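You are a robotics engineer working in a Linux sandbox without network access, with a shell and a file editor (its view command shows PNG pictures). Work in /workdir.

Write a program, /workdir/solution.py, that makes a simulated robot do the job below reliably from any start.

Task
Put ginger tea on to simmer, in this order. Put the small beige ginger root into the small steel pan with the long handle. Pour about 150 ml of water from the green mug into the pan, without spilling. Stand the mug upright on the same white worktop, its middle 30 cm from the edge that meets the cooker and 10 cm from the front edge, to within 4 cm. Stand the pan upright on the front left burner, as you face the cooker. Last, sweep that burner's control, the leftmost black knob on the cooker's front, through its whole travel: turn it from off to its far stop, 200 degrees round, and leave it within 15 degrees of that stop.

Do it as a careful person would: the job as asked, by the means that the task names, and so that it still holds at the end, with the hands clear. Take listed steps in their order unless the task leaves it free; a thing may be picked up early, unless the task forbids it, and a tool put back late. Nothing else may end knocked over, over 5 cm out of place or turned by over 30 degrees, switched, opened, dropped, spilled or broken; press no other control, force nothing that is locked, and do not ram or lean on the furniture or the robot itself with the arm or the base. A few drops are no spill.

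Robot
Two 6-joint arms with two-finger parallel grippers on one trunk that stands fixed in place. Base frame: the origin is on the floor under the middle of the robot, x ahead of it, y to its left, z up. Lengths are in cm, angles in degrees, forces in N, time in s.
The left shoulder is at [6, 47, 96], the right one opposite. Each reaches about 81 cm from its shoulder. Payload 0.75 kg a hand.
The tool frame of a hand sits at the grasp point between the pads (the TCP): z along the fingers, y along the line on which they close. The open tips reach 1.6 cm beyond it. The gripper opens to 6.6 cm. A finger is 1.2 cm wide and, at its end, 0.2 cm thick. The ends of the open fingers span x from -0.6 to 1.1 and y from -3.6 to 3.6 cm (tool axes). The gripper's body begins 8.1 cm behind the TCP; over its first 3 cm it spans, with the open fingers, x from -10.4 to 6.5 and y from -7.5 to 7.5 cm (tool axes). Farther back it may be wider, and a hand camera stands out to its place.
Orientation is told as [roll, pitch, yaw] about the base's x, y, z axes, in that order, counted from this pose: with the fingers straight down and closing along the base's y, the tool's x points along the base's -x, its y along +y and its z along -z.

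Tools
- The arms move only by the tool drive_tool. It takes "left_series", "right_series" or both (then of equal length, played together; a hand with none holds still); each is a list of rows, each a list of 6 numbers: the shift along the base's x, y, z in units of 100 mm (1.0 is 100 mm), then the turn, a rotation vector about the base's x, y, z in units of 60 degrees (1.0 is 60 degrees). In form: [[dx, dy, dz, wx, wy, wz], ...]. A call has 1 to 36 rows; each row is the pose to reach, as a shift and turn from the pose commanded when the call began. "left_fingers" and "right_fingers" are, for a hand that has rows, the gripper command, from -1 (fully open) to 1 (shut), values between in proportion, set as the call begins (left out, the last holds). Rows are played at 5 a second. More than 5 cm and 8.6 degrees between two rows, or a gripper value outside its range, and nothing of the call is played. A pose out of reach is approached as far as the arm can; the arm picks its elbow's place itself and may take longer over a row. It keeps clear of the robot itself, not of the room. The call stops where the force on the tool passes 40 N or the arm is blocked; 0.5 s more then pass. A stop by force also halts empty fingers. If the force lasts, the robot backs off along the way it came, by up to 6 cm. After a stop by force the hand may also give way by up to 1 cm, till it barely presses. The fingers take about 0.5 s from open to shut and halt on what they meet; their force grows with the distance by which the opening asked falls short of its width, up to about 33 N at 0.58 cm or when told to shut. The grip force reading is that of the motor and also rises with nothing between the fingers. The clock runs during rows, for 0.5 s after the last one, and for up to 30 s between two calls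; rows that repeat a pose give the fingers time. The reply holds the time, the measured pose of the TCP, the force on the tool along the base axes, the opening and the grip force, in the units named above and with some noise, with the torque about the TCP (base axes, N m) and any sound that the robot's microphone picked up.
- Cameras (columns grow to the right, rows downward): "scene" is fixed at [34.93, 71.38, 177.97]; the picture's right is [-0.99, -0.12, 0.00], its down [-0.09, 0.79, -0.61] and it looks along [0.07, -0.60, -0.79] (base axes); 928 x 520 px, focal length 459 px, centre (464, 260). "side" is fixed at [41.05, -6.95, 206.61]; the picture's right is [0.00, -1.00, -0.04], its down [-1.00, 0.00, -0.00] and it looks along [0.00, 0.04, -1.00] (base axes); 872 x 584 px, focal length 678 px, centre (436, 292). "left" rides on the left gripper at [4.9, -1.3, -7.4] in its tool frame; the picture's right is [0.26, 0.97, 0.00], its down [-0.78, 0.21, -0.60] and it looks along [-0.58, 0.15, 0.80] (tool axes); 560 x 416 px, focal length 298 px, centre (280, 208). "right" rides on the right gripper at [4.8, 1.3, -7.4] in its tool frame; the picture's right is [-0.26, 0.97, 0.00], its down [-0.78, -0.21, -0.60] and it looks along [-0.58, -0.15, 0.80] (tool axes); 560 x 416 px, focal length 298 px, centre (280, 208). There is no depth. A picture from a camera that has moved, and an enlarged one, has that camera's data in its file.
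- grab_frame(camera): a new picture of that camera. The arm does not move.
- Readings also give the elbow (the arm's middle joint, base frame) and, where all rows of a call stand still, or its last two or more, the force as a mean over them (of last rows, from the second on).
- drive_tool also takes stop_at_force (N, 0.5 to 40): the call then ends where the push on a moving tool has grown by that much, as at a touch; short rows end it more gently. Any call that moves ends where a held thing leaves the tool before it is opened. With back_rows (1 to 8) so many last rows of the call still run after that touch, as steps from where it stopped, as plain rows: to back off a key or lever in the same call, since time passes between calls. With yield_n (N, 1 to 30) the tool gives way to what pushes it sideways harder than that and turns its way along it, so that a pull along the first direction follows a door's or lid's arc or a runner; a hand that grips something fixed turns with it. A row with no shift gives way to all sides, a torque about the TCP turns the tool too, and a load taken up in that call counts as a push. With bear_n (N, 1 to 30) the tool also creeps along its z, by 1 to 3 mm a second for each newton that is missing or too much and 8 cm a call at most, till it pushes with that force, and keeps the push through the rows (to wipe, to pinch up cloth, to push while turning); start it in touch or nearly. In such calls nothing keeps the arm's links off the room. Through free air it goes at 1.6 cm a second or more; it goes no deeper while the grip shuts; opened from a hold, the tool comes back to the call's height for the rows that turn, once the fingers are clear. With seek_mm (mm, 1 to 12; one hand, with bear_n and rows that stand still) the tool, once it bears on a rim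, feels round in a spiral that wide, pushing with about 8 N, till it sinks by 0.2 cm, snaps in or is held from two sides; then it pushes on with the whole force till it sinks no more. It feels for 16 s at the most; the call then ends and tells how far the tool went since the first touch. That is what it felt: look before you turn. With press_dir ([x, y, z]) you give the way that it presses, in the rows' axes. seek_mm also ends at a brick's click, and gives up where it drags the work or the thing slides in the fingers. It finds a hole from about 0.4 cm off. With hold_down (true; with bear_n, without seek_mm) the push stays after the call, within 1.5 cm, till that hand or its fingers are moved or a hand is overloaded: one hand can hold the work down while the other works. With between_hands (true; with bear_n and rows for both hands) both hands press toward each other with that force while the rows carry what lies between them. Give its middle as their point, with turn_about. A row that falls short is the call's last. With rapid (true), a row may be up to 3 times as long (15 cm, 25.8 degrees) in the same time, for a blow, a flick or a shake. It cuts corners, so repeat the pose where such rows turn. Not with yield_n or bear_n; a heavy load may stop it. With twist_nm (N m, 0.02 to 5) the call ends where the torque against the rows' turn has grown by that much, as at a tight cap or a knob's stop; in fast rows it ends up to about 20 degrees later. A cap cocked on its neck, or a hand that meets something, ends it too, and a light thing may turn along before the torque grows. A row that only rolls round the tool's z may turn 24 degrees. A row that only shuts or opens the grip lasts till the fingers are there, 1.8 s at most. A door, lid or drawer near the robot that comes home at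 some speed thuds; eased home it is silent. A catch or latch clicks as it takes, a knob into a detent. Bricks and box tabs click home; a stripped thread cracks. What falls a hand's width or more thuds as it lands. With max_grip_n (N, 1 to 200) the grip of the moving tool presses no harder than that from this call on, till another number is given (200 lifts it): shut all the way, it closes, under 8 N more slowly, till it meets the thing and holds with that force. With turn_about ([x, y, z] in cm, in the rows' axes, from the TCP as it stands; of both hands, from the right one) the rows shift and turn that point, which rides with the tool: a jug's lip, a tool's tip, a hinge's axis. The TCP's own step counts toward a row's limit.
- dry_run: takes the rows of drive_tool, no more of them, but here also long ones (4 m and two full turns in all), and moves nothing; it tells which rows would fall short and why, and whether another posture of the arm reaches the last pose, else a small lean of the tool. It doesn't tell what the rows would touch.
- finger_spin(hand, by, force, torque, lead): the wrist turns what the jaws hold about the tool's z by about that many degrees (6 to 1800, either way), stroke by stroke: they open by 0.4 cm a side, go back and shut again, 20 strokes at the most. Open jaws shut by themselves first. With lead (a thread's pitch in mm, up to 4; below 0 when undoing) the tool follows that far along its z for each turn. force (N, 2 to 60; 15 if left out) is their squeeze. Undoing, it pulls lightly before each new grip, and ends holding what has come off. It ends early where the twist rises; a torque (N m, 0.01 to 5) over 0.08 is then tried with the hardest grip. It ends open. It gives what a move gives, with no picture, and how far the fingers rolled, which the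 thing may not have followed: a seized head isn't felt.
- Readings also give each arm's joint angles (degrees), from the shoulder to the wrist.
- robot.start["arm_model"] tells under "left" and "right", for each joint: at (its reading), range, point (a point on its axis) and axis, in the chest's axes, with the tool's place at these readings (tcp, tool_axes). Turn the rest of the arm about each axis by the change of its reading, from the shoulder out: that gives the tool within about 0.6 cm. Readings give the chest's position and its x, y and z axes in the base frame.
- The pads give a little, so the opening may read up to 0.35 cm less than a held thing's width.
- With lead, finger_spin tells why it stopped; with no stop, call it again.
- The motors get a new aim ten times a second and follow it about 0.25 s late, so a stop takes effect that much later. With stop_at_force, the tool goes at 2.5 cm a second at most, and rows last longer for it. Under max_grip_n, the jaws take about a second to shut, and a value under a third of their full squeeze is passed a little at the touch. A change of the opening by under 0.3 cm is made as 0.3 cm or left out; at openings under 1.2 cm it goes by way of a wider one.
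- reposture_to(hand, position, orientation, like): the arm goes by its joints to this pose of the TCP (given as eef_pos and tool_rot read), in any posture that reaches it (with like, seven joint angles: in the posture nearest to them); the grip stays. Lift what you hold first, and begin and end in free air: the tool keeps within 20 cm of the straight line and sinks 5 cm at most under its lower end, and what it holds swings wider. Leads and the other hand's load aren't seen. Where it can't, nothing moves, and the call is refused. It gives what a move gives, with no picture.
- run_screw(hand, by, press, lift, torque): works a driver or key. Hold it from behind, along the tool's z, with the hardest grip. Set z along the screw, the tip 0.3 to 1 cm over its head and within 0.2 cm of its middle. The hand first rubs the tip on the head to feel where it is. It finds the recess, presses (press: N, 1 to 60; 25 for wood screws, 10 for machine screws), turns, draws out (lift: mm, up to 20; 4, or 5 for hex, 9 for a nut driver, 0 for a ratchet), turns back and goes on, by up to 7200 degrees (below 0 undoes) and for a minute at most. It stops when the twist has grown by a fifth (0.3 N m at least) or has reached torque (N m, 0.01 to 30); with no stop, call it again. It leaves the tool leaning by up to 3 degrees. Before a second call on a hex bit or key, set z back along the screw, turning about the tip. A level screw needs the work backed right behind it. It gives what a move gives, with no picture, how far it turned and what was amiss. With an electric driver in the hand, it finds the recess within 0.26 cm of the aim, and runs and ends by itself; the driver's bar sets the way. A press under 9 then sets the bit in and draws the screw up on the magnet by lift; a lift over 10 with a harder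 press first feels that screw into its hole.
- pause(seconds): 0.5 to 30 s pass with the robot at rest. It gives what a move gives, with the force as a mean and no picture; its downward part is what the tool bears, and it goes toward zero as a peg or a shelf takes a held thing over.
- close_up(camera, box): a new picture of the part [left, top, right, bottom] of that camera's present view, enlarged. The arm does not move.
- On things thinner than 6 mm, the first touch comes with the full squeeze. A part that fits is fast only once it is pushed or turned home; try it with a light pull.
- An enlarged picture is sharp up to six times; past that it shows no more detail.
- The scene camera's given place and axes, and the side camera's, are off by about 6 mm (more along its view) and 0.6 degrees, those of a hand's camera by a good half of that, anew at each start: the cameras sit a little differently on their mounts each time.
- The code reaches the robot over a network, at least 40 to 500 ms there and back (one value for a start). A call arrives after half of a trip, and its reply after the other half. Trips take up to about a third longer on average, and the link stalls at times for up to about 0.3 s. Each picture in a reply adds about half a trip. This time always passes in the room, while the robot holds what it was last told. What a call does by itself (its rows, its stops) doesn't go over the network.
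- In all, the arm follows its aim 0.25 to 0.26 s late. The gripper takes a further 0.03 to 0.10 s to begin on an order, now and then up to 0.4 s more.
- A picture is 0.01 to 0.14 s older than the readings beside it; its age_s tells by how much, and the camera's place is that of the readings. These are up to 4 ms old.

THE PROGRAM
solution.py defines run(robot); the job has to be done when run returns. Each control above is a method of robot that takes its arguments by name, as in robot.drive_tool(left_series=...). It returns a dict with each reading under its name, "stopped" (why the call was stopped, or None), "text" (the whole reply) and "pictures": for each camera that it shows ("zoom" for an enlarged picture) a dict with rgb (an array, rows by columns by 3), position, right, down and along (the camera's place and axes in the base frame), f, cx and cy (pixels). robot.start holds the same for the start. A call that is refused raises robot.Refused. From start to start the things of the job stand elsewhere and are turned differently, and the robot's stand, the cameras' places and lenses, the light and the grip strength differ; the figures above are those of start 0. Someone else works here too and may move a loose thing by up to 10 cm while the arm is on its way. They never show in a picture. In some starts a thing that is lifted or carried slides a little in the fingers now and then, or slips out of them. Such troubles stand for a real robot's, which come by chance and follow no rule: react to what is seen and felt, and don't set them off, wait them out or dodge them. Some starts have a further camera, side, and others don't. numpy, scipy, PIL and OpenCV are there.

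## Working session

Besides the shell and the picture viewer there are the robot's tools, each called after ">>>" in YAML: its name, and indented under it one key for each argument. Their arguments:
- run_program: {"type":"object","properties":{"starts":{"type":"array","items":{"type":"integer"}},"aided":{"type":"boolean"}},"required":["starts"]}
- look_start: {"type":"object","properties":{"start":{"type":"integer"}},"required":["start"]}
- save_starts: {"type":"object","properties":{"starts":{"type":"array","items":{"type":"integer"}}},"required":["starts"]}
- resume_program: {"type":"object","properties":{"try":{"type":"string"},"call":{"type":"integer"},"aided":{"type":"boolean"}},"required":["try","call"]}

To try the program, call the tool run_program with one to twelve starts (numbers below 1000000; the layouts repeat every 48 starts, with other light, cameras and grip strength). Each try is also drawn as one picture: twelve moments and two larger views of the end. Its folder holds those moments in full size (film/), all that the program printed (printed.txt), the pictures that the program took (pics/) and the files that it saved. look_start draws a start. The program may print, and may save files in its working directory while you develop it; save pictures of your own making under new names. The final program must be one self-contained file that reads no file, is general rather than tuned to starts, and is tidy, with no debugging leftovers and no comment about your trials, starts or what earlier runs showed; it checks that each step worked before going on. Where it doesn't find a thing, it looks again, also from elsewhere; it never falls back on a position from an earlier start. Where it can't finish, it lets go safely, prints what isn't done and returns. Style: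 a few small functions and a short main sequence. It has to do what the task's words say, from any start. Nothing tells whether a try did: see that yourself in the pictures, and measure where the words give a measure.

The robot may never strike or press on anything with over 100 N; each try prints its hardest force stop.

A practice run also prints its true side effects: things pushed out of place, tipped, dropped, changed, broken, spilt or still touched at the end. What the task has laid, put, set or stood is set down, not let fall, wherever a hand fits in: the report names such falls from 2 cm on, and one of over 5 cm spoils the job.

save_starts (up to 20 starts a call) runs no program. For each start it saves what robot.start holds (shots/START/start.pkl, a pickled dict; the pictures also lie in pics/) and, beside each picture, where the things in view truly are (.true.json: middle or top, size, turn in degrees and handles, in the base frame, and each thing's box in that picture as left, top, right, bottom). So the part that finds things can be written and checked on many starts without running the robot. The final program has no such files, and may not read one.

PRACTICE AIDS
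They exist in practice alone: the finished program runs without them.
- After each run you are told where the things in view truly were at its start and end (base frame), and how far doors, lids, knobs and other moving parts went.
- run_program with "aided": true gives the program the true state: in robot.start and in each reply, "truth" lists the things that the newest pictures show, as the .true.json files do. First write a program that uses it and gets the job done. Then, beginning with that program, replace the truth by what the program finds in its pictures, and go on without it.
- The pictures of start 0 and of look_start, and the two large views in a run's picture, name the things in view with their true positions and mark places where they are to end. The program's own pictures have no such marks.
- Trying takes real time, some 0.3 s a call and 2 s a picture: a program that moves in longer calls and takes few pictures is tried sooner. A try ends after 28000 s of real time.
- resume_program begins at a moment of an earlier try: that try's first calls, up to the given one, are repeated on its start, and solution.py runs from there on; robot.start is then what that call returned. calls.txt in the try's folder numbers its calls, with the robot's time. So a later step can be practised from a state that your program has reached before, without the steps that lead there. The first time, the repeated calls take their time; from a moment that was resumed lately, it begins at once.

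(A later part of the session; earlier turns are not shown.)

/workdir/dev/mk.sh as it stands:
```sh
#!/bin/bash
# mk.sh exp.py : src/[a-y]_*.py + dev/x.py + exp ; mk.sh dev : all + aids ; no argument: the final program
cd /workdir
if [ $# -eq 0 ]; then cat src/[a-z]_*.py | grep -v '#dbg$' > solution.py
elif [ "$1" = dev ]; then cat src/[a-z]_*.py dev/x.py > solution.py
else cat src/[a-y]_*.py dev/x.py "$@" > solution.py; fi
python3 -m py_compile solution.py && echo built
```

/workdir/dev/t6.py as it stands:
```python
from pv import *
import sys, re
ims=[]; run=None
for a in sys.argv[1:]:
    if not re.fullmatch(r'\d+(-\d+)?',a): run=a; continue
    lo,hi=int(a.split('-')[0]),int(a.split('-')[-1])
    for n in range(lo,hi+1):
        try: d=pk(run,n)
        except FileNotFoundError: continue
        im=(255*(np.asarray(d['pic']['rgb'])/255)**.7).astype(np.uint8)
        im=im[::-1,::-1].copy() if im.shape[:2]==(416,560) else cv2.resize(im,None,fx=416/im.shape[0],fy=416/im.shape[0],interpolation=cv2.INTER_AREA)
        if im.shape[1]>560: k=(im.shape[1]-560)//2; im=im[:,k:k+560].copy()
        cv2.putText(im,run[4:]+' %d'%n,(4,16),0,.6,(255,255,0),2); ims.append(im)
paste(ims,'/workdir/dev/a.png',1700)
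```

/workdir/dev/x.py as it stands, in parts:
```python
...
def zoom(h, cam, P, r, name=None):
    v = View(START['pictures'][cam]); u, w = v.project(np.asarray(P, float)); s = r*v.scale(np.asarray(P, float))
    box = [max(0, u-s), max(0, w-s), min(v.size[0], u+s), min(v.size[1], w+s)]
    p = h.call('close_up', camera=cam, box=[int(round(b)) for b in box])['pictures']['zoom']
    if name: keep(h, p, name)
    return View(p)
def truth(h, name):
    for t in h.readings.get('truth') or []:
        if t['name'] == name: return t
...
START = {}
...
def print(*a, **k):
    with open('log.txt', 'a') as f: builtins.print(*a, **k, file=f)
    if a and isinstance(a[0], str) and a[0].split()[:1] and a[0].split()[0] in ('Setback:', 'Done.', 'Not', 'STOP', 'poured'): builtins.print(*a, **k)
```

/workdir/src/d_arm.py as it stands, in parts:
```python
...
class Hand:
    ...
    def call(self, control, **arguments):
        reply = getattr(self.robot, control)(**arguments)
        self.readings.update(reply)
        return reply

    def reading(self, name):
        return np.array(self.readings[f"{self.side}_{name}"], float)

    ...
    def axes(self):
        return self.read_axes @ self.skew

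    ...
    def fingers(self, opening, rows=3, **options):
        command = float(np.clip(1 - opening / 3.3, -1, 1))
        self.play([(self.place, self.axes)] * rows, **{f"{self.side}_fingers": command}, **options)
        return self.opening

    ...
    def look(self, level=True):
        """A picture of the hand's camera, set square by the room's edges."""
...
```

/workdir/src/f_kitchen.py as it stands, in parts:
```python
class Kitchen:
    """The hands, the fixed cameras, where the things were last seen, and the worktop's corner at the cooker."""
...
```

>>> run_program:
  starts: [102,119,139,98,133,116,135,104,121,109,114,143]

```text
start 102: the program ran to its end; ended at 418 s after 234 calls; force stops 0; side effects: ginger root was let fall 3 cm into its place; picture: runs/058_start102/film.png
truly, at the start (base frame, cm): ginger root middle [34.6, -10.2, 92.4], turned 92.0 degrees; milk pan middle [51.9, -8.1, 96.3], turned -125.0 degrees; mug middle [38.4, 2.9, 96.1], turned 150.0 degrees; left worktop top [44.0, 13.0, 91.4], turned -90.0 degrees; front left ring top [46.5, -36.5, 94.6], turned -90.0 degrees; front left knob middle [26.8, -32.9, 85.3], turned to 0.0 degrees (shut 0.0, open 200.0); burner cap middle [46.5, -36.5, 92.7], turned -90.0 degrees; pink gerbera middle [71.2, -11.4, 115.6], turned -90.0 degrees; back left knob middle [26.8, -44.0, 85.3], turned to 0.0 degrees (shut 0.0, open 200.0)
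truly, at the end (base frame, cm): ginger root middle [44.3, -36.8, 96.1], turned 129.0 degrees; milk pan middle [40.6, -42.9, 99.5], turned -123.0 degrees; mug middle [40.9, 12.8, 96.1], turned 147.0 degrees; left worktop top [44.0, 13.0, 91.4], turned -90.0 degrees; front left ring top [46.5, -36.5, 94.6], turned -90.0 degrees; front left knob middle [26.8, -32.9, 85.3], turned to 200.0 degrees (shut 0.0, open 200.0); back left knob middle [26.8, -44.0, 85.3], turned to 0.0 degrees (shut 0.0, open 200.0); burner cap middle [46.5, -36.5, 92.7], turned -90.0 degrees; left hob grate middle [58.2, -39.3, 92.7], turned -90.0 degrees; back right knob middle [26.8, -70.0, 85.3], turned to 0.0 degrees (shut 0.0, open 200.0); burner cap middle [46.5, -77.5, 92.7], turned -90.0 degrees
truly, parts that move: front left knob turns from 0 (shut) to 200 (open) degrees: 0 at the start, 0 to 200 on the way, 200 at the end; back left knob turns from 0 (shut) to 200 (open) degrees: 0 at the start, 0 to 0 on the way, 0 at the end; back right knob turns from 0 (shut) to 200 (open) degrees: 0 at the start, 0 to 0 on the way, 0 at the end; utensil drawer slides from 0 (shut) to 400 (open) mm: 0 at the start, 0 to 0 on the way, 0 at the end; front right knob turns from 0 (shut) to 200 (open) degrees: 0 at the start, 0 to 0 on the way, 0 at the end; oven door turns from 0 (shut) to 88 (open) degrees: -0 at the start, -0 to -0 on the way, -0 at the end
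poured 140.46846152363372
Done.

start 119: the program ran to its end; ended at 510 s after 277 calls; force stops 0; side effects: none; picture: runs/058_start119/film.png
truly, at the start (base frame, cm): ginger root middle [33.2, 16.6, 92.4], turned -69.0 degrees; milk pan middle [51.9, 16.9, 96.3], turned -125.0 degrees; mug middle [38.4, 27.9, 96.1], turned 150.0 degrees; left worktop top [44.0, 38.0, 91.4], turned -90.0 degrees; front left ring top [46.5, -11.5, 94.6], turned -90.0 degrees; front left knob middle [26.8, -7.9, 85.3], turned to 0.0 degrees (shut 0.0, open 200.0); burner cap middle [46.5, -52.5, 92.7], turned -90.0 degrees; back right knob middle [26.8, -45.0, 85.3], turned to 0.0 degrees (shut 0.0, open 200.0); front right knob middle [26.8, -56.1, 85.3], turned to 0.0 degrees (shut 0.0, open 200.0); right hob grate middle [58.2, -49.6, 92.7], turned -90.0 degrees; pink gerbera middle [71.2, 13.6, 115.6], turned -90.0 degrees; back left knob middle [26.8, -19.0, 85.3], turned to 0.0 degrees (shut 0.0, open 200.0); apple middle [65.5, 30.2, 97.5], turned -104.0 degrees; pink gerbera middle [71.4, 18.8, 115.3], turned -90.0 degrees; orange middle [64.9, 44.8, 98.0], turned -54.0 degrees; orange middle [68.3, 37.4, 98.3], turned -51.0 degrees
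truly, at the end (base frame, cm): ginger root middle [45.7, -10.9, 96.1], turned -30.0 degrees; milk pan middle [41.9, -17.8, 99.5], turned -126.0 degrees; mug middle [40.3, 36.4, 96.1], turned 163.0 degrees; left worktop top [44.0, 38.0, 91.4], turned -90.0 degrees; front left ring top [46.5, -11.5, 94.6], turned -90.0 degrees; front left knob middle [26.8, -7.9, 85.3], turned to 200.0 degrees (shut 0.0, open 200.0); burner cap middle [46.5, -52.5, 92.7], turned -90.0 degrees; back right knob middle [26.8, -45.0, 85.3], turned to 0.0 degrees (shut 0.0, open 200.0); front right knob middle [26.8, -56.1, 85.3], turned to 0.0 degrees (shut 0.0, open 200.0); right hob grate middle [58.2, -49.6, 92.7], turned -90.0 degrees; back left knob middle [26.8, -19.0, 85.3], turned to 0.0 degrees (shut 0.0, open 200.0); orange middle [64.9, 44.8, 98.0], turned -54.0 degrees
truly, parts that move: front left knob turns from 0 (shut) to 200 (open) degrees: 0 at the start, 0 to 200 on the way, 200 at the end; back right knob turns from 0 (shut) to 200 (open) degrees: 0 at the start, 0 to 0 on the way, 0 at the end; front right knob turns from 0 (shut) to 200 (open) degrees: 0 at the start, 0 to 0 on the way, 0 at the end; back left knob turns from 0 (shut) to 200 (open) degrees: 0 at the start, 0 to 0 on the way, 0 at the end; utensil drawer slides from 0 (shut) to 400 (open) mm: 0 at the start, 0 to 0 on the way, 0 at the end; oven door turns from 0 (shut) to 88 (open) degrees: -0 at the start, -0 to -0 on the way, -0 at the end
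STOP stopped in row 6 (left hand): the held thing left the tool; the commanded p
Setback: the ginger isn't between the fingers
Setback: the ginger isn't between the fingers
poured 145.27902527444314
STOP stopped in row 9 (right hand): the held thing left the tool; the commanded 
Done.

start 139: the program ran to its end; ended at 364 s after 228 calls; force stops 0; side effects: none; picture: runs/058_start139/film.png
truly, at the start (base frame, cm): ginger root middle [33.3, 4.2, 92.4], turned -112.0 degrees; milk pan middle [51.9, 6.9, 96.3], turned -125.0 degrees; mug middle [38.4, 17.9, 96.1], turned 150.0 degrees; left worktop top [44.0, 28.0, 91.4], turned -90.0 degrees; front left ring top [46.5, -21.5, 94.6], turned -90.0 degrees; front left knob middle [26.8, -17.9, 85.3], turned to 0.0 degrees (shut 0.0, open 200.0); back right knob middle [26.8, -55.0, 85.3], turned to 0.0 degrees (shut 0.0, open 200.0); burner cap middle [46.5, -62.5, 92.7], turned -90.0 degrees; back left knob middle [26.8, -29.0, 85.3], turned to 0.0 degrees (shut 0.0, open 200.0); front right knob middle [26.8, -66.1, 85.3], turned to 0.0 degrees (shut 0.0, open 200.0); right hob grate middle [58.2, -59.6, 92.7], turned -90.0 degrees; burner cap middle [46.5, -21.5, 92.7], turned -90.0 degrees; left hob grate middle [58.2, -24.4, 92.7], turned -90.0 degrees; pink gerbera middle [71.2, 3.6, 115.6], turned -90.0 degrees; apple middle [65.5, 20.2, 97.5], turned -104.0 degrees; pink gerbera middle [71.4, 8.8, 115.3], turned -90.0 degrees
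truly, at the end (base frame, cm): ginger root middle [46.1, -21.0, 96.1], turned -38.0 degrees; milk pan middle [41.6, -27.6, 99.5], turned -128.0 degrees; mug middle [41.3, 27.3, 96.1], turned 162.0 degrees; left worktop top [44.0, 28.0, 91.4], turned -90.0 degrees; front left ring top [46.5, -21.5, 94.6], turned -90.0 degrees; front left knob middle [26.8, -17.9, 85.3], turned to 200.0 degrees (shut 0.0, open 200.0); back right knob middle [26.8, -55.0, 85.3], turned to 0.0 degrees (shut 0.0, open 200.0); burner cap middle [46.5, -62.5, 92.7], turned -90.0 degrees; back left knob middle [26.8, -29.0, 85.3], turned to 0.0 degrees (shut 0.0, open 200.0); front right knob middle [26.8, -66.1, 85.3], turned to 0.0 degrees (shut 0.0, open 200.0); right hob grate middle [58.2, -59.6, 92.7], turned -90.0 degrees; burner cap middle [46.5, -21.5, 92.7], turned -90.0 degrees; left hob grate middle [58.2, -24.3, 92.7], turned -90.0 degrees; orange middle [64.9, 34.8, 98.0], turned -54.0 degrees
truly, parts that move: front left knob turns from 0 (shut) to 200 (open) degrees: 0 at the start, 0 to 200 on the way, 200 at the end; back right knob turns from 0 (shut) to 200 (open) degrees: 0 at the start, 0 to 0 on the way, 0 at the end; back left knob turns from 0 (shut) to 200 (open) degrees: 0 at the start, 0 to 0 on the way, 0 at the end; front right knob turns from 0 (shut) to 200 (open) degrees: 0 at the start, 0 to 0 on the way, 0 at the end; utensil drawer slides from 0 (shut) to 400 (open) mm: 0 at the start, 0 to 0 on the way, 0 at the end; oven door turns from 0 (shut) to 88 (open) degrees: -0 at the start, -0 to -0 on the way, -0 at the end
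poured 159.71071652687124
STOP stopped in row 12 (right hand): the held thing left the tool; the commanded
Done.

start 98: the program ran to its end; ended at 382 s after 221 calls; force stops 0; side effects: ginger root was let fall 3 cm into its place; picture: runs/058_start98/film.png
truly, at the start (base frame, cm): ginger root middle [38.5, -6.6, 92.4], turned 97.0 degrees; milk pan middle [56.9, -3.2, 96.3], turned -125.0 degrees; mug middle [43.5, 7.9, 96.1], turned 150.0 degrees; left worktop top [49.0, 18.0, 91.4], turned -90.0 degrees; front left ring top [51.5, -31.5, 94.6], turned -90.0 degrees; front left knob middle [31.8, -27.9, 85.3], turned to 0.0 degrees (shut 0.0, open 200.0); burner cap middle [51.5, -31.5, 92.7], turned -90.0 degrees; back left knob middle [31.8, -39.0, 85.3], turned to 0.0 degrees (shut 0.0, open 200.0)
truly, at the end (base frame, cm): ginger root middle [50.9, -30.8, 96.1], turned 142.0 degrees; milk pan middle [46.7, -37.1, 99.5], turned -126.0 degrees; mug middle [45.6, 17.3, 96.1], turned 159.0 degrees; left worktop top [49.0, 18.0, 91.4], turned -90.0 degrees; front left ring top [51.5, -31.5, 94.6], turned -90.0 degrees; front left knob middle [31.8, -27.9, 85.3], turned to 200.0 degrees (shut 0.0, open 200.0); back left knob middle [31.8, -39.0, 85.3], turned to 0.0 degrees (shut 0.0, open 200.0); back right knob middle [31.8, -65.0, 85.3], turned to 0.0 degrees (shut 0.0, open 200.0); burner cap middle [51.5, -31.5, 92.7], turned -90.0 degrees; burner cap middle [51.5, -72.5, 92.7], turned -90.0 degrees; front right knob middle [31.8, -76.1, 85.3], turned to 0.0 degrees (shut 0.0, open 200.0); left hob grate middle [63.1, -34.4, 92.7], turned -90.0 degrees
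truly, parts that move: front left knob turns from 0 (shut) to 200 (open) degrees: 0 at the start, 0 to 200 on the way, 200 at the end; back left knob turns from 0 (shut) to 200 (open) degrees: 0 at the start, 0 to 0 on the way, 0 at the end; back right knob turns from 0 (shut) to 200 (open) degrees: 0 at the start, 0 to 0 on the way, 0 at the end; front right knob turns from 0 (shut) to 200 (open) degrees: 0 at the start, 0 to 0 on the way, 0 at the end; utensil drawer slides from 0 (shut) to 400 (open) mm: 0 at the start, 0 to 0 on the way, 0 at the end; oven door turns from 0 (shut) to 88 (open) degrees: -0 at the start, -0 to -0 on the way, -0 at the end
poured 147.20325077476687
STOP stopped in row 5 (right hand): the held thing left the tool; the commanded 
Done.

start 133: the program ran to its end; ended at 396 s after 230 calls; force stops 0; side effects: none; picture: runs/058_start133/film.png
truly, at the start (base frame, cm): ginger root middle [38.2, 4.6, 92.4], turned -107.0 degrees; milk pan middle [56.9, 6.9, 96.3], turned -125.0 degrees; mug middle [43.4, 17.9, 96.1], turned 150.0 degrees; left worktop top [49.0, 28.0, 91.4], turned -90.0 degrees; front left ring top [51.5, -21.5, 94.6], turned -90.0 degrees; front left knob middle [31.8, -17.9, 85.3], turned to 0.0 degrees (shut 0.0, open 200.0); back right knob middle [31.8, -55.0, 85.3], turned to 0.0 degrees (shut 0.0, open 200.0); burner cap middle [51.5, -62.5, 92.7], turned -90.0 degrees; back left knob middle [31.8, -29.0, 85.3], turned to 0.0 degrees (shut 0.0, open 200.0); front right knob middle [31.8, -66.1, 85.3], turned to 0.0 degrees (shut 0.0, open 200.0); burner cap middle [51.5, -21.5, 92.7], turned -90.0 degrees; right hob grate middle [63.2, -59.6, 92.7], turned -90.0 degrees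; left hob grate middle [63.2, -24.4, 92.7], turned -90.0 degrees
truly, at the end (base frame, cm): ginger root middle [50.7, -21.9, 96.1], turned -32.0 degrees; milk pan middle [46.6, -27.6, 99.5], turned -126.0 degrees; mug middle [45.6, 26.5, 96.1], turned 168.0 degrees; left worktop top [49.0, 28.0, 91.4], turned -90.0 degrees; front left ring top [51.5, -21.5, 94.6], turned -90.0 degrees; front left knob middle [31.8, -17.9, 85.3], turned to 200.0 degrees (shut 0.0, open 200.0); back right knob middle [31.8, -55.0, 85.3], turned to 0.0 degrees (shut 0.0, open 200.0); back left knob middle [31.8, -29.0, 85.3], turned to 0.0 degrees (shut 0.0, open 200.0); front right knob middle [31.8, -66.1, 85.3], turned to 0.0 degrees (shut 0.0, open 200.0); burner cap middle [51.5, -62.5, 92.7], turned -90.0 degrees; burner cap middle [51.5, -21.5, 92.7], turned -90.0 degrees; right hob grate middle [63.2, -59.6, 92.7], turned -90.0 degrees
truly, parts that move: front left knob turns from 0 (shut) to 200 (open) degrees: 0 at the start, 0 to 200 on the way, 200 at the end; back right knob turns from 0 (shut) to 200 (open) degrees: 0 at the start, 0 to 0 on the way, 0 at the end; back left knob turns from 0 (shut) to 200 (open) degrees: 0 at the start, 0 to 0 on the way, 0 at the end; front right knob turns from 0 (shut) to 200 (open) degrees: 0 at the start, 0 to 0 on the way, 0 at the end; utensil drawer slides from 0 (shut) to 400 (open) mm: 0 at the start, 0 to 0 on the way, 0 at the end; oven door turns from 0 (shut) to 88 (open) degrees: -0 at the start, -0 to -0 on the way, -0 at the end
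poured 154.90015277606184
STOP stopped in row 6 (right hand): the held thing left the tool; the commanded 
STOP stopped in row 5 (right hand): the held thing left the tool; the commanded 
Done.

start 116: the program ran to its end; ended at 356 s after 232 calls; force stops 0; side effects: none; picture: runs/058_start116/film.png
truly, at the start (base frame, cm): ginger root middle [39.5, 11.9, 92.4], turned -85.0 degrees; milk pan middle [56.9, 11.9, 96.3], turned -125.0 degrees; mug middle [43.4, 22.9, 96.1], turned 150.0 degrees; left worktop top [49.0, 33.0, 91.4], turned -90.0 degrees; front left ring top [51.5, -16.5, 94.6], turned -90.0 degrees; front left knob middle [31.8, -12.9, 85.3], turned to 0.0 degrees (shut 0.0, open 200.0); back right knob middle [31.8, -50.0, 85.3], turned to 0.0 degrees (shut 0.0, open 200.0); burner cap middle [51.5, -57.5, 92.7], turned -90.0 degrees; front right knob middle [31.8, -61.1, 85.3], turned to 0.0 degrees (shut 0.0, open 200.0); back left knob middle [31.8, -24.0, 85.3], turned to 0.0 degrees (shut 0.0, open 200.0); right hob grate middle [63.2, -54.6, 92.7], turned -90.0 degrees; burner cap middle [51.5, -16.5, 92.7], turned -90.0 degrees
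truly, at the end (base frame, cm): ginger root middle [50.0, -16.5, 96.1], turned -35.0 degrees; milk pan middle [46.0, -22.5, 99.5], turned -127.0 degrees; mug middle [46.2, 32.2, 96.1], turned 156.0 degrees; left worktop top [49.0, 33.0, 91.4], turned -90.0 degrees; front left ring top [51.5, -16.5, 94.6], turned -90.0 degrees; front left knob middle [31.8, -12.9, 85.3], turned to 200.0 degrees (shut 0.0, open 200.0); back right knob middle [31.8, -50.0, 85.3], turned to 0.0 degrees (shut 0.0, open 200.0); front right knob middle [31.8, -61.1, 85.3], turned to 0.0 degrees (shut 0.0, open 200.0); burner cap middle [51.5, -57.5, 92.7], turned -90.0 degrees; back left knob middle [31.8, -24.0, 85.3], turned to 0.0 degrees (shut 0.0, open 200.0); right hob grate middle [63.2, -54.6, 92.7], turned -90.0 degrees
truly, parts that move: front left knob turns from 0 (shut) to 200 (open) degrees: 0 at the start, 0 to 200 on the way, 200 at the end; back right knob turns from 0 (shut) to 200 (open) degrees: 0 at the start, 0 to 0 on the way, 0 at the end; front right knob turns from 0 (shut) to 200 (open) degrees: 0 at the start, 0 to 0 on the way, 0 at the end; back left knob turns from 0 (shut) to 200 (open) degrees: 0 at the start, 0 to 0 on the way, 0 at the end; utensil drawer slides from 0 (shut) to 400 (open) mm: 0 at the start, 0 to 0 on the way, 0 at the end; oven door turns from 0 (shut) to 88 (open) degrees: -0 at the start, -0 to -0 on the way, -0 at the end
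poured 147.20325077476684
Done.

start 135: the program ran to its end; ended at 337 s after 221 calls; force stops 0; side effects: none; picture: runs/058_start135/film.png
truly, at the start (base frame, cm): ginger root middle [39.1, 12.6, 92.4], turned 74.0 degrees; milk pan middle [56.9, 16.9, 96.3], turned -125.0 degrees; mug middle [43.4, 27.9, 96.1], turned 150.0 degrees; left worktop top [49.0, 38.0, 91.4], turned -90.0 degrees; front left ring top [51.5, -11.5, 94.6], turned -90.0 degrees; front left knob middle [31.8, -7.9, 85.3], turned to 0.0 degrees (shut 0.0, open 200.0); back right knob middle [31.8, -45.0, 85.3], turned to 0.0 degrees (shut 0.0, open 200.0); front right knob middle [31.8, -56.1, 85.3], turned to 0.0 degrees (shut 0.0, open 200.0); burner cap middle [51.5, -52.5, 92.7], turned -90.0 degrees; right hob grate middle [63.2, -49.6, 92.7], turned -90.0 degrees; back left knob middle [31.8, -19.0, 85.3], turned to 0.0 degrees (shut 0.0, open 200.0)
truly, at the end (base frame, cm): ginger root middle [50.7, -11.3, 96.1], turned 151.0 degrees; milk pan middle [46.2, -17.6, 99.5], turned -130.0 degrees; mug middle [46.0, 36.4, 96.1], turned 169.0 degrees; left worktop top [49.0, 38.0, 91.4], turned -90.0 degrees; front left ring top [51.5, -11.5, 94.6], turned -90.0 degrees; front left knob middle [31.8, -7.9, 85.3], turned to 200.0 degrees (shut 0.0, open 200.0); back right knob middle [31.8, -45.0, 85.3], turned to 0.0 degrees (shut 0.0, open 200.0); front right knob middle [31.8, -56.1, 85.3], turned to 0.0 degrees (shut 0.0, open 200.0); burner cap middle [51.5, -52.5, 92.7], turned -90.0 degrees; right hob grate middle [63.2, -49.6, 92.7], turned -90.0 degrees; back left knob middle [31.8, -19.0, 85.3], turned to 0.0 degrees (shut 0.0, open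 200.0)
truly, parts that move: front left knob turns from 0 (shut) to 200 (open) degrees: 0 at the start, 0 to 200 on the way, 200 at the end; back right knob turns from 0 (shut) to 200 (open) degrees: 0 at the start, 0 to 0 on the way, 0 at the end; front right knob turns from 0 (shut) to 200 (open) degrees: 0 at the start, 0 to 0 on the way, 0 at the end; back left knob turns from 0 (shut) to 200 (open) degrees: 0 at the start, 0 to 0 on the way, 0 at the end; utensil drawer slides from 0 (shut) to 400 (open) mm: 0 at the start, 0 to 0 on the way, 0 at the end; oven door turns from 0 (shut) to 88 (open) degrees: -0 at the start, -0 to -0 on the way, -0 at the end
poured 151.0517017754144
STOP stopped in row 4 (right hand): the held thing left the tool; the commanded 
Done.

start 104: the program ran to its end; ended at 380 s after 250 calls; force stops 0; side effects: ginger root was let fall 3 cm into its place; picture: runs/058_start104/film.png
truly, at the start (base frame, cm): ginger root middle [43.6, -3.0, 92.4], turned 64.0 degrees; milk pan middle [61.9, 1.8, 96.3], turned -125.0 degrees; mug middle [48.5, 12.9, 96.1], turned 150.0 degrees; left worktop top [54.0, 23.0, 91.4], turned -90.0 degrees; front left ring top [56.5, -26.5, 94.6], turned -90.0 degrees; front left knob middle [36.8, -22.9, 85.3], turned to 0.0 degrees (shut 0.0, open 200.0); back left knob middle [36.8, -34.0, 85.3], turned to 0.0 degrees (shut 0.0, open 200.0); burner cap middle [56.5, -26.5, 92.7], turned -90.0 degrees
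truly, at the end (base frame, cm): ginger root middle [57.7, -26.2, 96.1], turned 133.0 degrees; milk pan middle [51.7, -32.1, 99.5], turned -126.0 degrees; mug middle [49.6, 21.7, 96.1], turned 165.0 degrees; left worktop top [54.0, 23.0, 91.4], turned -90.0 degrees; front left ring top [56.5, -26.5, 94.6], turned -90.0 degrees; front left knob middle [36.8, -22.9, 85.3], turned to 200.0 degrees (shut 0.0, open 200.0); back right knob middle [36.8, -60.0, 85.3], turned to 0.0 degrees (shut 0.0, open 200.0); back left knob middle [36.8, -34.0, 85.3], turned to 0.0 degrees (shut 0.0, open 200.0); front right knob middle [36.8, -71.1, 85.3], turned to 0.0 degrees (shut 0.0, open 200.0); burner cap middle [56.5, -67.5, 92.7], turned -90.0 degrees; burner cap middle [56.5, -26.5, 92.7], turned -90.0 degrees
truly, parts that move: front left knob turns from 0 (shut) to 200 (open) degrees: 0 at the start, 0 to 200 on the way, 200 at the end; back left knob turns from 0 (shut) to 200 (open) degrees: 0 at the start, 0 to 0 on the way, 0 at the end; back right knob turns from 0 (shut) to 200 (open) degrees: 0 at the start, 0 to 0 on the way, 0 at the end; front right knob turns from 0 (shut) to 200 (open) degrees: 0 at the start, 0 to 0 on the way, 0 at the end; utensil drawer slides from 0 (shut) to 400 (open) mm: 0 at the start, 0 to 0 on the way, 0 at the end; oven door turns from 0 (shut) to 88 (open) degrees: -0 at the start, -0 to -0 on the way, -0 at the end
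poured 136.62001052298626
STOP stopped in row 3 (right hand): the held thing left the tool; the commanded 
STOP stopped in row 7 (right hand): the held thing left the tool; the commanded 
STOP stopped in row 3 (right hand): the held thing left the tool; the commanded 
Done.

start 121: the program ran to its end; ended at 436 s after 290 calls; force stops 0; side effects: none; picture: runs/058_start121/film.png
truly, at the start (base frame, cm): ginger root middle [43.6, 1.6, 92.4], turned -80.0 degrees; milk pan middle [61.9, 1.9, 96.3], turned -125.0 degrees; mug middle [48.4, 12.9, 96.1], turned 150.0 degrees; left worktop top [54.0, 23.0, 91.4], turned -90.0 degrees; front left ring top [56.5, -26.5, 94.6], turned -90.0 degrees; front left knob middle [36.8, -22.9, 85.3], turned to 0.0 degrees (shut 0.0, open 200.0); back left knob middle [36.8, -34.0, 85.3], turned to 0.0 degrees (shut 0.0, open 200.0); back right knob middle [36.8, -60.0, 85.3], turned to 0.0 degrees (shut 0.0, open 200.0); front right knob middle [36.8, -71.1, 85.3], turned to 0.0 degrees (shut 0.0, open 200.0); burner cap middle [56.5, -26.5, 92.7], turned -90.0 degrees; burner cap middle [56.5, -67.5, 92.7], turned -90.0 degrees
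truly, at the end (base frame, cm): ginger root middle [58.5, -27.8, 96.2], turned -29.0 degrees; milk pan middle [51.6, -33.0, 99.5], turned -129.0 degrees; mug middle [50.5, 22.1, 96.1], turned 164.0 degrees; left worktop top [54.0, 23.0, 91.4], turned -90.0 degrees; front left ring top [56.5, -26.5, 94.6], turned -90.0 degrees; front left knob middle [36.8, -22.9, 85.3], turned to 200.0 degrees (shut 0.0, open 200.0); back left knob middle [36.8, -34.0, 85.3], turned to 0.0 degrees (shut 0.0, open 200.0); back right knob middle [36.8, -60.0, 85.3], turned to 0.0 degrees (shut 0.0, open 200.0); front right knob middle [36.8, -71.1, 85.3], turned to 0.0 degrees (shut 0.0, open 200.0); burner cap middle [56.5, -26.5, 92.7], turned -90.0 degrees; burner cap middle [56.5, -67.5, 92.7], turned -90.0 degrees
truly, parts that move: front left knob turns from 0 (shut) to 200 (open) degrees: 0 at the start, 0 to 200 on the way, 200 at the end; back left knob turns from 0 (shut) to 200 (open) degrees: 0 at the start, 0 to 0 on the way, 0 at the end; back right knob turns from 0 (shut) to 200 (open) degrees: 0 at the start, 0 to 0 on the way, 0 at the end; front right knob turns from 0 (shut) to 200 (open) degrees: 0 at the start, 0 to 0 on the way, 0 at the end; utensil drawer slides from 0 (shut) to 400 (open) mm: 0 at the start, 0 to 0 on the way, 0 at the end; oven door turns from 0 (shut) to 88 (open) degrees: -0 at the start, -0 to -0 on the way, -0 at the end
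Setback: the ginger isn't between the fingers
Setback: the ginger isn't between the fingers
STOP stopped in row 8 (left hand): the held thing left the tool; the commanded p
Setback: the ginger isn't between the fingers
poured 137.58212327314814
STOP stopped in row 3 (right hand): the held thing left the tool; the commanded 
STOP stopped in row 3 (right hand): the held thing left the tool; the commanded 
Done.

start 109: the program ran to its end; ended at 422 s after 230 calls; force stops 0; side effects: none; picture: runs/058_start109/film.png
truly, at the start (base frame, cm): ginger root middle [32.7, 5.7, 92.4], turned -99.0 degrees; milk pan middle [51.9, 11.9, 96.3], turned -125.0 degrees; mug middle [38.4, 22.9, 96.1], turned 150.0 degrees; left worktop top [44.0, 33.0, 91.4], turned -90.0 degrees; front left ring top [46.5, -16.5, 94.6], turned -90.0 degrees; front left knob middle [26.8, -12.9, 85.3], turned to 0.0 degrees (shut 0.0, open 200.0); burner cap middle [46.5, -57.5, 92.7], turned -90.0 degrees; back right knob middle [26.8, -50.0, 85.3], turned to 0.0 degrees (shut 0.0, open 200.0); front right knob middle [26.8, -61.1, 85.3], turned to 0.0 degrees (shut 0.0, open 200.0); right hob grate middle [58.2, -54.6, 92.7], turned -90.0 degrees; back left knob middle [26.8, -24.0, 85.3], turned to 0.0 degrees (shut 0.0, open 200.0); burner cap middle [46.5, -16.5, 92.7], turned -90.0 degrees; left hob grate middle [58.2, -19.4, 92.7], turned -90.0 degrees; pink gerbera middle [71.2, 8.6, 115.6], turned -90.0 degrees
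truly, at the end (base frame, cm): ginger root middle [45.8, -16.0, 96.1], turned -31.0 degrees; milk pan middle [41.7, -22.4, 99.5], turned -126.0 degrees; mug middle [40.7, 31.6, 96.1], turned 168.0 degrees; left worktop top [44.0, 33.0, 91.4], turned -90.0 degrees; front left ring top [46.5, -16.5, 94.6], turned -90.0 degrees; front left knob middle [26.8, -12.9, 85.3], turned to 199.6 degrees (shut 0.0, open 200.0); back right knob middle [26.8, -50.0, 85.3], turned to 0.0 degrees (shut 0.0, open 200.0); burner cap middle [46.5, -57.5, 92.7], turned -90.0 degrees; front right knob middle [26.8, -61.1, 85.3], turned to 0.0 degrees (shut 0.0, open 200.0); right hob grate middle [58.2, -54.6, 92.7], turned -90.0 degrees; back left knob middle [26.8, -24.0, 85.3], turned to 0.0 degrees (shut 0.0, open 200.0); orange middle [64.9, 39.8, 98.0], turned -54.0 degrees; burner cap middle [46.5, -16.5, 92.7], turned -90.0 degrees
truly, parts that move: front left knob turns from 0 (shut) to 200 (open) degrees: 0 at the start, 0 to 199.6 on the way, 199.6 at the end; back right knob turns from 0 (shut) to 200 (open) degrees: 0 at the start, 0 to 0 on the way, 0 at the end; front right knob turns from 0 (shut) to 200 (open) degrees: 0 at the start, 0 to 0 on the way, 0 at the end; back left knob turns from 0 (shut) to 200 (open) degrees: 0 at the start, 0 to 0 on the way, 0 at the end; utensil drawer slides from 0 (shut) to 400 (open) mm: 0 at the start, 0 to 0 on the way, 0 at the end; oven door turns from 0 (shut) to 88 (open) degrees: -0 at the start, -0 to -0 on the way, -0 at the end
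poured 163.55916752751875
STOP stopped in row 5 (right hand): the held thing left the tool; the commanded 
STOP stopped in row 8 (right hand): the held thing left the tool; the commanded 
STOP stopped in row 10 (right hand): the held thing left the tool; the commanded
Done.

start 114: the program ran to its end; ended at 360 s after 231 calls; force stops 0; side effects: none; picture: runs/058_start114/film.png
truly, at the start (base frame, cm): ginger root middle [33.8, 8.0, 92.4], turned 116.0 degrees; milk pan middle [51.9, 11.9, 96.3], turned -125.0 degrees; mug middle [38.4, 22.9, 96.1], turned 150.0 degrees; left worktop top [44.0, 33.0, 91.4], turned -90.0 degrees; front left ring top [46.5, -16.5, 94.6], turned -90.0 degrees; front left knob middle [26.8, -12.9, 85.3], turned to 0.0 degrees (shut 0.0, open 200.0); burner cap middle [46.5, -57.5, 92.7], turned -90.0 degrees; back right knob middle [26.8, -50.0, 85.3], turned to 0.0 degrees (shut 0.0, open 200.0); front right knob middle [26.8, -61.1, 85.3], turned to 0.0 degrees (shut 0.0, open 200.0); right hob grate middle [58.2, -54.6, 92.7], turned -90.0 degrees; back left knob middle [26.8, -24.0, 85.3], turned to 0.0 degrees (shut 0.0, open 200.0); burner cap middle [46.5, -16.5, 92.7], turned -90.0 degrees; left hob grate middle [58.2, -19.4, 92.7], turned -90.0 degrees; pink gerbera middle [71.2, 8.6, 115.6], turned -90.0 degrees; apple middle [65.5, 25.2, 97.5], turned -104.0 degrees; pink gerbera middle [71.4, 13.8, 115.3], turned -90.0 degrees
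truly, at the end (base frame, cm): ginger root middle [45.5, -15.6, 96.1], turned 146.0 degrees; milk pan middle [41.6, -22.4, 99.5], turned -127.0 degrees; mug middle [41.1, 31.9, 96.1], turned 165.0 degrees; left worktop top [44.0, 33.0, 91.4], turned -90.0 degrees; front left ring top [46.5, -16.5, 94.6], turned -90.0 degrees; front left knob middle [26.8, -12.9, 85.3], turned to 199.3 degrees (shut 0.0, open 200.0); back right knob middle [26.8, -50.0, 85.3], turned to 0.0 degrees (shut 0.0, open 200.0); burner cap middle [46.5, -57.5, 92.7], turned -90.0 degrees; front right knob middle [26.8, -61.1, 85.3], turned to 0.0 degrees (shut 0.0, open 200.0); right hob grate middle [58.2, -54.6, 92.7], turned -90.0 degrees; back left knob middle [26.8, -24.0, 85.3], turned to 0.0 degrees (shut 0.0, open 200.0); orange middle [64.9, 39.8, 98.0], turned -54.0 degrees; burner cap middle [46.5, -16.5, 92.7], turned -90.0 degrees
truly, parts that move: front left knob turns from 0 (shut) to 200 (open) degrees: 0 at the start, 0 to 199.3 on the way, 199.3 at the end; back right knob turns from 0 (shut) to 200 (open) degrees: 0 at the start, 0 to 0 on the way, 0 at the end; front right knob turns from 0 (shut) to 200 (open) degrees: 0 at the start, 0 to 0 on the way, 0 at the end; back left knob turns from 0 (shut) to 200 (open) degrees: 0 at the start, 0 to 0 on the way, 0 at the end; utensil drawer slides from 0 (shut) to 400 (open) mm: 0 at the start, 0 to 0 on the way, 0 at the end; oven door turns from 0 (shut) to 88 (open) degrees: -0 at the start, -0 to -0 on the way, -0 at the end
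poured 140.46846152363372
STOP stopped in row 12 (right hand): the held thing left the tool; the commanded
STOP stopped in row 3 (right hand): the held thing left the tool; the commanded 
STOP stopped in row 6 (right hand): the held thing left the tool; the commanded 
Done.

start 143: the program ran to its end; ended at 410 s after 245 calls; force stops 0; side effects: none; picture: runs/058_start143/film.png
truly, at the start (base frame, cm): ginger root middle [33.9, 7.7, 92.4], turned -114.0 degrees; milk pan middle [51.9, 11.9, 96.3], turned -125.0 degrees; mug middle [38.4, 22.9, 96.1], turned 150.0 degrees; left worktop top [44.0, 33.0, 91.4], turned -90.0 degrees; front left ring top [46.5, -16.5, 94.6], turned -90.0 degrees; front left knob middle [26.8, -12.9, 85.3], turned to 0.0 degrees (shut 0.0, open 200.0); burner cap middle [46.5, -57.5, 92.7], turned -90.0 degrees; back right knob middle [26.8, -50.0, 85.3], turned to 0.0 degrees (shut 0.0, open 200.0); front right knob middle [26.8, -61.1, 85.3], turned to 0.0 degrees (shut 0.0, open 200.0); right hob grate middle [58.2, -54.6, 92.7], turned -90.0 degrees; back left knob middle [26.8, -24.0, 85.3], turned to 0.0 degrees (shut 0.0, open 200.0); pink gerbera middle [71.2, 8.6, 115.6], turned -90.0 degrees; burner cap middle [46.5, -16.5, 92.7], turned -90.0 degrees; apple middle [65.5, 25.2, 97.5], turned -104.0 degrees; pink gerbera middle [71.4, 13.8, 115.3], turned -90.0 degrees; left hob grate middle [58.2, -19.4, 92.7], turned -90.0 degrees
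truly, at the end (base frame, cm): ginger root middle [46.7, -14.7, 96.2], turned -33.0 degrees; milk pan middle [42.6, -22.3, 99.5], turned -124.0 degrees; mug middle [40.3, 32.0, 96.1], turned 159.0 degrees; left worktop top [44.0, 33.0, 91.4], turned -90.0 degrees; front left ring top [46.5, -16.5, 94.6], turned -90.0 degrees; front left knob middle [26.8, -12.9, 85.3], turned to 200.0 degrees (shut 0.0, open 200.0); back right knob middle [26.8, -50.0, 85.3], turned to 0.0 degrees (shut 0.0, open 200.0); burner cap middle [46.5, -57.5, 92.7], turned -90.0 degrees; front right knob middle [26.8, -61.1, 85.3], turned to 0.0 degrees (shut 0.0, open 200.0); right hob grate middle [58.2, -54.6, 92.7], turned -90.0 degrees; back left knob middle [26.8, -24.0, 85.3], turned to 0.0 degrees (shut 0.0, open 200.0); orange middle [64.9, 39.8, 98.0], turned -54.0 degrees; burner cap middle [46.5, -16.5, 92.7], turned -90.0 degrees
truly, parts that move: front left knob turns from 0 (shut) to 200 (open) degrees: 0 at the start, 0 to 200 on the way, 200 at the end; back right knob turns from 0 (shut) to 200 (open) degrees: 0 at the start, 0 to 0 on the way, 0 at the end; front right knob turns from 0 (shut) to 200 (open) degrees: 0 at the start, 0 to 0 on the way, 0 at the end; back left knob turns from 0 (shut) to 200 (open) degrees: 0 at the start, 0 to 0 on the way, 0 at the end; utensil drawer slides from 0 (shut) to 400 (open) mm: 0 at the start, 0 to 0 on the way, 0 at the end; oven door turns from 0 (shut) to 88 (open) degrees: -0 at the start, -0 to -0 on the way, -0 at the end
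poured 157.30543465146656
STOP stopped in row 8 (right hand): the held thing left the tool; the commanded 
STOP stopped in row 4 (right hand): the held thing left the tool; the commanded 
STOP stopped in row 4 (right hand): the held thing left the tool; the commanded 
Done.
```

```bash
cd /workdir/runs; for s in 119 121; do echo == $s; sed -n '2,/^water/p' 058_start$s/log.txt | cut -c1-140; done; for d in 058_*; do echo -n "${d#*start}: "; grep "^knob" $d/log.txt | sed 's/.*angle \([-0-9.]*\).*/\1/' | tr '\n' ' '; echo; done
```

```text
== 119
locate [('ginger', array([ 32.57,  16.62,  91.4 , 112.16]), 0.61), ('mug', array([ 39.39,  27.18,  91.4 , 150.85]), 0.52), ('pan', array([  
inspect ginger [ 33.35  16.41  91.79 113.17] 0.64 [ 3.82  0.39 -1.41]
near [ 33.17  16.44  91.61 112.2 ] 0.61 [ 3.22 -2.95 -2.48]
at ginger [-0.03 -0.13 -0.09] [-2.7  1.3  2.1]
gripped [-0.02 -0.06 -0.2 ] 2.52
STOP stopped in row 6 (left hand): the held thing left the tool; the commanded p
Setback: the ginger isn't between the fingers
locate [('mug', array([ 39.49,  26.97,  91.4 , 150.88]), 0.52), ('pan', array([  56.12,   22.85,   91.4 , -125.17]), 0.64)]
inspect pan [  56.55   22.76   92.12 -125.17] 0.56 [ 3.45 -0.35 -0.66]
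ginger area 0.00959916505255678
locate [('ginger', array([ 32.19,  17.18,  91.4 , 104.01]), 0.5)]
inspect ginger [ 32.88  16.81  91.93 105.83] 0.59 [ 3.85  0.43 -1.29]
near [ 32.78  16.86  91.7  103.14] 0.56 [ 2.8  -2.47 -2.24]
at ginger [ 0.08 -0.11  0.03] [ 0.8 -1.3  6. ]
gripped [ 0.02 -0.03 -0.07] 2.52
Setback: the ginger isn't between the fingers
locate [('mug', array([ 39.54,  27.05,  91.4 , 150.88]), 0.53), ('pan', array([  56.18,   22.93,   91.4 , -125.17]), 0.63)]
inspect pan [  56.48   22.74   92.02 -125.17] 0.57 [ 3.48 -0.06 -0.56]
ginger area 0.0
locate [('ginger', array([ 38.36,   9.92,  91.4 , 100.35]), 0.52)]
inspect ginger [39.2   9.55 90.91 99.6 ] 0.6 [ 3.94  0.36 -1.1 ]
near [38.59  9.25 91.03 99.7 ] 0.61 [ 1.73 -1.32 -3.45]
at ginger [ 0.04 -0.12  0.05] [ 6.2 -5.9 12.9]
gripped [-0.06 -0.15 -0.12] 2.32
inspect pan [  56.37   22.39   92.02 -125.17] 0.5 [ 3.65  1.12 -0.01]
release [0.   0.   3.12] [0.08 0.   0.21] dip 68
inspect pan [  56.49   22.78   92.08 -125.17] 0.58 [ 3.36  0.07 -0.91]
ginger area 10.991084441240393
inspect mug [ 40.33  26.81  91.07 149.42] 0.44 [4.16 0.27 1.5 ]
water [ 40.26  26.82  91.47 149.45] 0.37 depth 3.65 0.39 ml 202
== 121
locate [('ginger', array([ 43.66,   2.04,  91.4 , 101.61]), 0.58), ('mug', array([ 50.13,  12.59,  91.4 , 151.69]), 0.46), ('pan', array([  
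inspect ginger [ 43.59   1.62  91.7  102.29] 0.64 [ 0.27 -0.52  1.35]
near [ 43.51   1.68  91.57 102.13] 0.64 [-0.06 -1.01  1.43]
at ginger [ 0.06 -0.08  0.15] [ 13.8 -18.4   1.4]
Setback: the ginger isn't between the fingers
locate [('mug', array([ 50.13,  12.38,  91.4 , 151.78]), 0.46), ('pan', array([  66.77,    8.21,   91.4 , -125.15]), 0.63)]
inspect ginger [ 43.55   1.98  91.76 101.2 ] 0.65 [ 0.3  -0.59  1.46]
near [ 43.5    2.04  91.6  101.12] 0.62 [-0.06 -0.86  1.39]
at ginger [ 0.07 -0.05 -0.14] [  7.8 -11.5  -2.7]
Setback: the ginger isn't between the fingers
locate [('mug', array([ 50.19,  12.31,  91.4 , 151.81]), 0.47), ('pan', array([  66.84,    8.14,   91.4 , -125.17]), 0.63)]
inspect ginger [ 43.54   3.28  91.91 106.32] 0.6 [ 0.33 -0.67  1.39]
near [ 43.52   3.3   91.7  106.06] 0.57 [ 0.   -1.23  1.36]
at ginger [-0.02  0.03  0.23] [-4.1  5.4  1.3]
STOP stopped in row 8 (left hand): the held thing left the tool; the commanded p
Setback: the ginger isn't between the fingers
locate [('mug', array([ 50.11,  12.3 ,  91.4 , 151.64]), 0.47), ('pan', array([  66.75,    8.14,   91.4 , -125.17]), 0.64)]
inspect ginger [ 43.66   3.82  91.92 108.13] 0.62 [ 0.31 -0.54  1.44]
near [ 43.6    3.93  91.75 107.31] 0.59 [-0.07 -0.99  1.57]
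at ginger [-0.01 -0.02 -0.28] [ 3.  -5.2  5.2]
gripped [ 0.    0.02 -0.33] 2.43
inspect pan [  66.34    7.66   91.53 -125.17] 0.55 [ 0.81 -0.37  1.35]
release [0.   0.   6.25] [ 0.13 -0.06  0.48] dip 39
inspect pan [  66.71    7.94   91.95 -125.17] 0.57 [-0.52 -0.91  1.04]
ginger area 16.129953632379948
inspect mug [ 50.39  11.58  90.92 149.15] 0.52 [ 0.34 -0.5   1.34]
water [ 50.35  11.6   91.   149.07] 0.4 depth 3.4 0.44 ml 212
102: -0.1 -0.3 36.2 67.6 105.9 139.5 176.9 193.6 196.0 
104: 0.2 0.7 41.5 47.9 88.8 136.4 154.4 159.8 198.8 198.9 
109: -0.1 0.1 12.0 54.6 96.9 141.5 178.5 198.4 
114: -0.4 0.4 41.3 82.9 108.0 143.2 152.6 188.6 196.7 
116: -0.1 0.1 39.8 70.5 107.9 141.6 176.1 178.9 196.5 
119: 0.0 -0.1 43.1 85.4 112.7 158.5 195.5 198.2 
121: -0.1 -0.3 46.0 84.5 86.9 129.3 166.0 199.2 
133: -0.1 0.1 43.4 60.6 103.7 148.6 185.9 197.9 
135: -0.0 0.0 43.5 84.5 122.8 162.4 169.3 196.7 
139: -0.4 0.8 30.4 68.6 108.1 152.7 189.4 200.1 
143: -0.3 0.1 39.9 57.8 95.0 136.3 147.4 179.1 198.6 
98: -0.1 -0.3 42.4 56.7 96.3 137.9 178.3 198.6 
```

```bash
cd /workdir/runs; sed -n 1,32p 058_start121/calls.txt | tr '\n' ';'; echo; sed -n 1,32p 058_start119/calls.txt | tr '\n' ';'; for d in 046_* 049_* 058_*; do echo -n "${d#*start}: "; grep -E "^(gripped|Setback: the ginger)" $d/log.txt | sed 's/gripped .*\] //; s/Setback.*/X/' | tr '\n' ' '; done
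```

```text
1 2.0 s reposture_to;2 3.0 s drive_tool;3 3.0 s grab_frame;4 3.2 s close_up;5 5.7 s reposture_to;6 6.6 s drive_tool;7 7.6 s drive_tool;8 7.7 s grab_frame;9 10.0 s reposture_to;10 11.0 s drive_tool;11 11.1 s grab_frame;12 11.2 s close_up;13 16.9 s reposture_to;14 18.1 s drive_tool;15 18.2 s grab_frame;16 20.6 s drive_tool;17 22.0 s drive_tool;18 23.0 s drive_tool;19 23.1 s grab_frame;20 24.7 s drive_tool;21 26.1 s drive_tool;22 27.1 s drive_tool;23 28.3 s drive_tool;24 29.5 s drive_tool;25 30.7 s drive_tool;26 34.1 s drive_tool;27 36.1 s drive_tool;28 38.3 s drive_tool;29 39.7 s drive_tool;30 41.1 s drive_tool;31 43.0 s reposture_to;32 44.0 s drive_tool;
1 1.7 s reposture_to;2 3.0 s drive_tool;3 3.3 s grab_frame;4 4.0 s close_up;5 6.8 s reposture_to;6 8.1 s drive_tool;7 8.6 s grab_frame;8 11.2 s reposture_to;9 12.5 s drive_tool;10 12.9 s grab_frame;11 13.5 s close_up;12 20.3 s reposture_to;13 21.8 s drive_tool;14 22.1 s grab_frame;15 24.9 s drive_tool;16 26.5 s drive_tool;17 27.8 s drive_tool;18 28.2 s grab_frame;19 30.3 s drive_tool;20 31.6 s drive_tool;21 33.3 s drive_tool;22 34.8 s drive_tool;23 38.1 s drive_tool;24 41.2 s drive_tool;25 43.1 s drive_tool;26 45.7 s drive_tool;27 47.4 s drive_tool;28 48.8 s drive_tool;29 50.8 s reposture_to;30 52.1 s drive_tool;31 52.5 s grab_frame;32 53.0 s close_up;10: 2.63 17: 2.58 22: 2.49 24: 2.57 27: 2.44 29: 2.43 X 2.17 46: 2.24 9: 2.62 59: 2.38 X 2.38 60: 2.41 68: 2.34 X 2.37 73: 2.44 78: 2.49 79: 2.62 2.67 84: 2.56 85: 2.6 86: X X 2.38 87: 2.62 92: 2.46 93: 2.57 102: 2.58 104: 2.41 109: 2.48 114: 2.65 116: 2.61 119: 2.52 X 2.52 X 2.32 121: X X X 2.43 133: 2.45 135: 2.52 139: 2.54 143: 2.59 98: 2.48 
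```

```bash
cd /workdir/dev; cat > e28.py <<'EOF'

def run(robot):
    robot.start.setdefault('pictures', {})
    K = Kitchen(robot); K.cameras = ['scene']
    r = K.left.call('grab_frame', camera='scene'); START['pictures'] = dict(r['pictures'])
    h = K.left
    def note():
        zoom(h, 'scene', h.place, 7); t = truth(h, 'ginger root'); h.look(False)
        builtins.print(h.place, h.reading('tool_rot'), h.axes[:, 2], h.opening, t and (t['centre'], t['yaw'], t['tilt'], t['size']))
    note()
    h.fingers(2.9, max_grip_n=20); note()
    h.fingers(0, rows=8, max_grip_n=20); note()
EOF
cd ..; dev/mk.sh dev/e28.py
```

```text
built
```

>>> resume_program:
  try: "058_start121"
  call: 25
  aided: true

```text
start 121: the program ran to its end; ended at 36 s after 9 calls; force stops 0; side effects: none; picture: runs/059_start121/film.png
truly, at the start (base frame, cm): ginger root middle [43.6, 1.6, 92.4], turned -80.0 degrees; milk pan middle [61.9, 1.9, 96.3], turned -125.0 degrees; mug middle [48.4, 12.9, 96.1], turned 150.0 degrees; left worktop top [54.0, 23.0, 91.4], turned -90.0 degrees; front left ring top [56.5, -26.5, 94.6], turned -90.0 degrees; front left knob middle [36.8, -22.9, 85.3], turned to 0.0 degrees (shut 0.0, open 200.0); back left knob middle [36.8, -34.0, 85.3], turned to 0.0 degrees (shut 0.0, open 200.0); back right knob middle [36.8, -60.0, 85.3], turned to 0.0 degrees (shut 0.0, open 200.0); front right knob middle [36.8, -71.1, 85.3], turned to 0.0 degrees (shut 0.0, open 200.0); burner cap middle [56.5, -26.5, 92.7], turned -90.0 degrees; burner cap middle [56.5, -67.5, 92.7], turned -90.0 degrees
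truly, at the end (base frame, cm): ginger root middle [43.3, 2.1, 92.4], turned -71.0 degrees; milk pan middle [61.9, 1.9, 96.3], turned -125.0 degrees; mug middle [48.4, 12.9, 96.1], turned 150.0 degrees; left worktop top [54.0, 23.0, 91.4], turned -90.0 degrees; front left ring top [56.5, -26.5, 94.6], turned -90.0 degrees; front left knob middle [36.8, -22.9, 85.3], turned to 0.0 degrees (shut 0.0, open 200.0); burner cap middle [56.5, -26.5, 92.7], turned -90.0 degrees; wide hand towel middle [40.3, 17.4, 69.5], its own corners [[39.3, 27.5, 60.1], [39.5, 8.6, 59.5], [40.4, 8.1, 58.4], [40.9, 26.8, 58.3]], 8% lying open; back left knob middle [36.8, -34.0, 85.3], turned to 0.0 degrees (shut 0.0, open 200.0); back right knob middle [36.8, -60.0, 85.3], turned to 0.0 degrees (shut 0.0, open 200.0); utensil drawer middle [62.4, 23.4, 77.4], slid to 0.0 (shut 0.0, open 40.0); apple middle [75.5, 15.2, 97.5], turned -104.0 degrees; front right knob middle [36.8, -71.1, 85.3], turned to 0.0 degrees (shut 0.0, open 200.0); left hob grate middle [68.2, -29.4, 92.7], turned -90.0 degrees; burner cap middle [56.5, -67.5, 92.7], turned -90.0 degrees; orange middle [82.4, 12.7, 97.7], turned -91.0 degrees
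truly, parts that move: front left knob turns from 0 (shut) to 200 (open) degrees: 0 at the start, 0 to 0 on the way, 0 at the end; back left knob turns from 0 (shut) to 200 (open) degrees: 0 at the start, 0 to 0 on the way, 0 at the end; back right knob turns from 0 (shut) to 200 (open) degrees: 0 at the start, 0 to 0 on the way, 0 at the end; front right knob turns from 0 (shut) to 200 (open) degrees: 0 at the start, 0 to 0 on the way, 0 at the end; utensil drawer slides from 0 (shut) to 400 (open) mm: 0 at the start, 0 to 0 on the way, 0 at the end
[43.62  0.34 94.27] [ 11.9  -9.4 -78.3] [ 0.23 -0.11 -0.97] 4.8 ([43.6, 1.6, 92.4], -80.0, 10, [6.6, 2.8, 2.2])
[43.6   0.21 94.44] [ 11.9  -9.7 -78.3] [ 0.24 -0.12 -0.96] 2.88 ([43.6, 1.6, 92.4], -80.0, 10, [6.6, 2.8, 2.2])
[43.64  0.18 94.92] [ 12.2 -10.3 -78.4] [ 0.24 -0.13 -0.96] 0.0 ([43.3, 2.1, 92.4], -71.0, 10, [6.6, 2.8, 2.2])
```

```bash
cd /workdir/dev; python3 t6.py 059_start121 2-12
```

```text
(no output)
```

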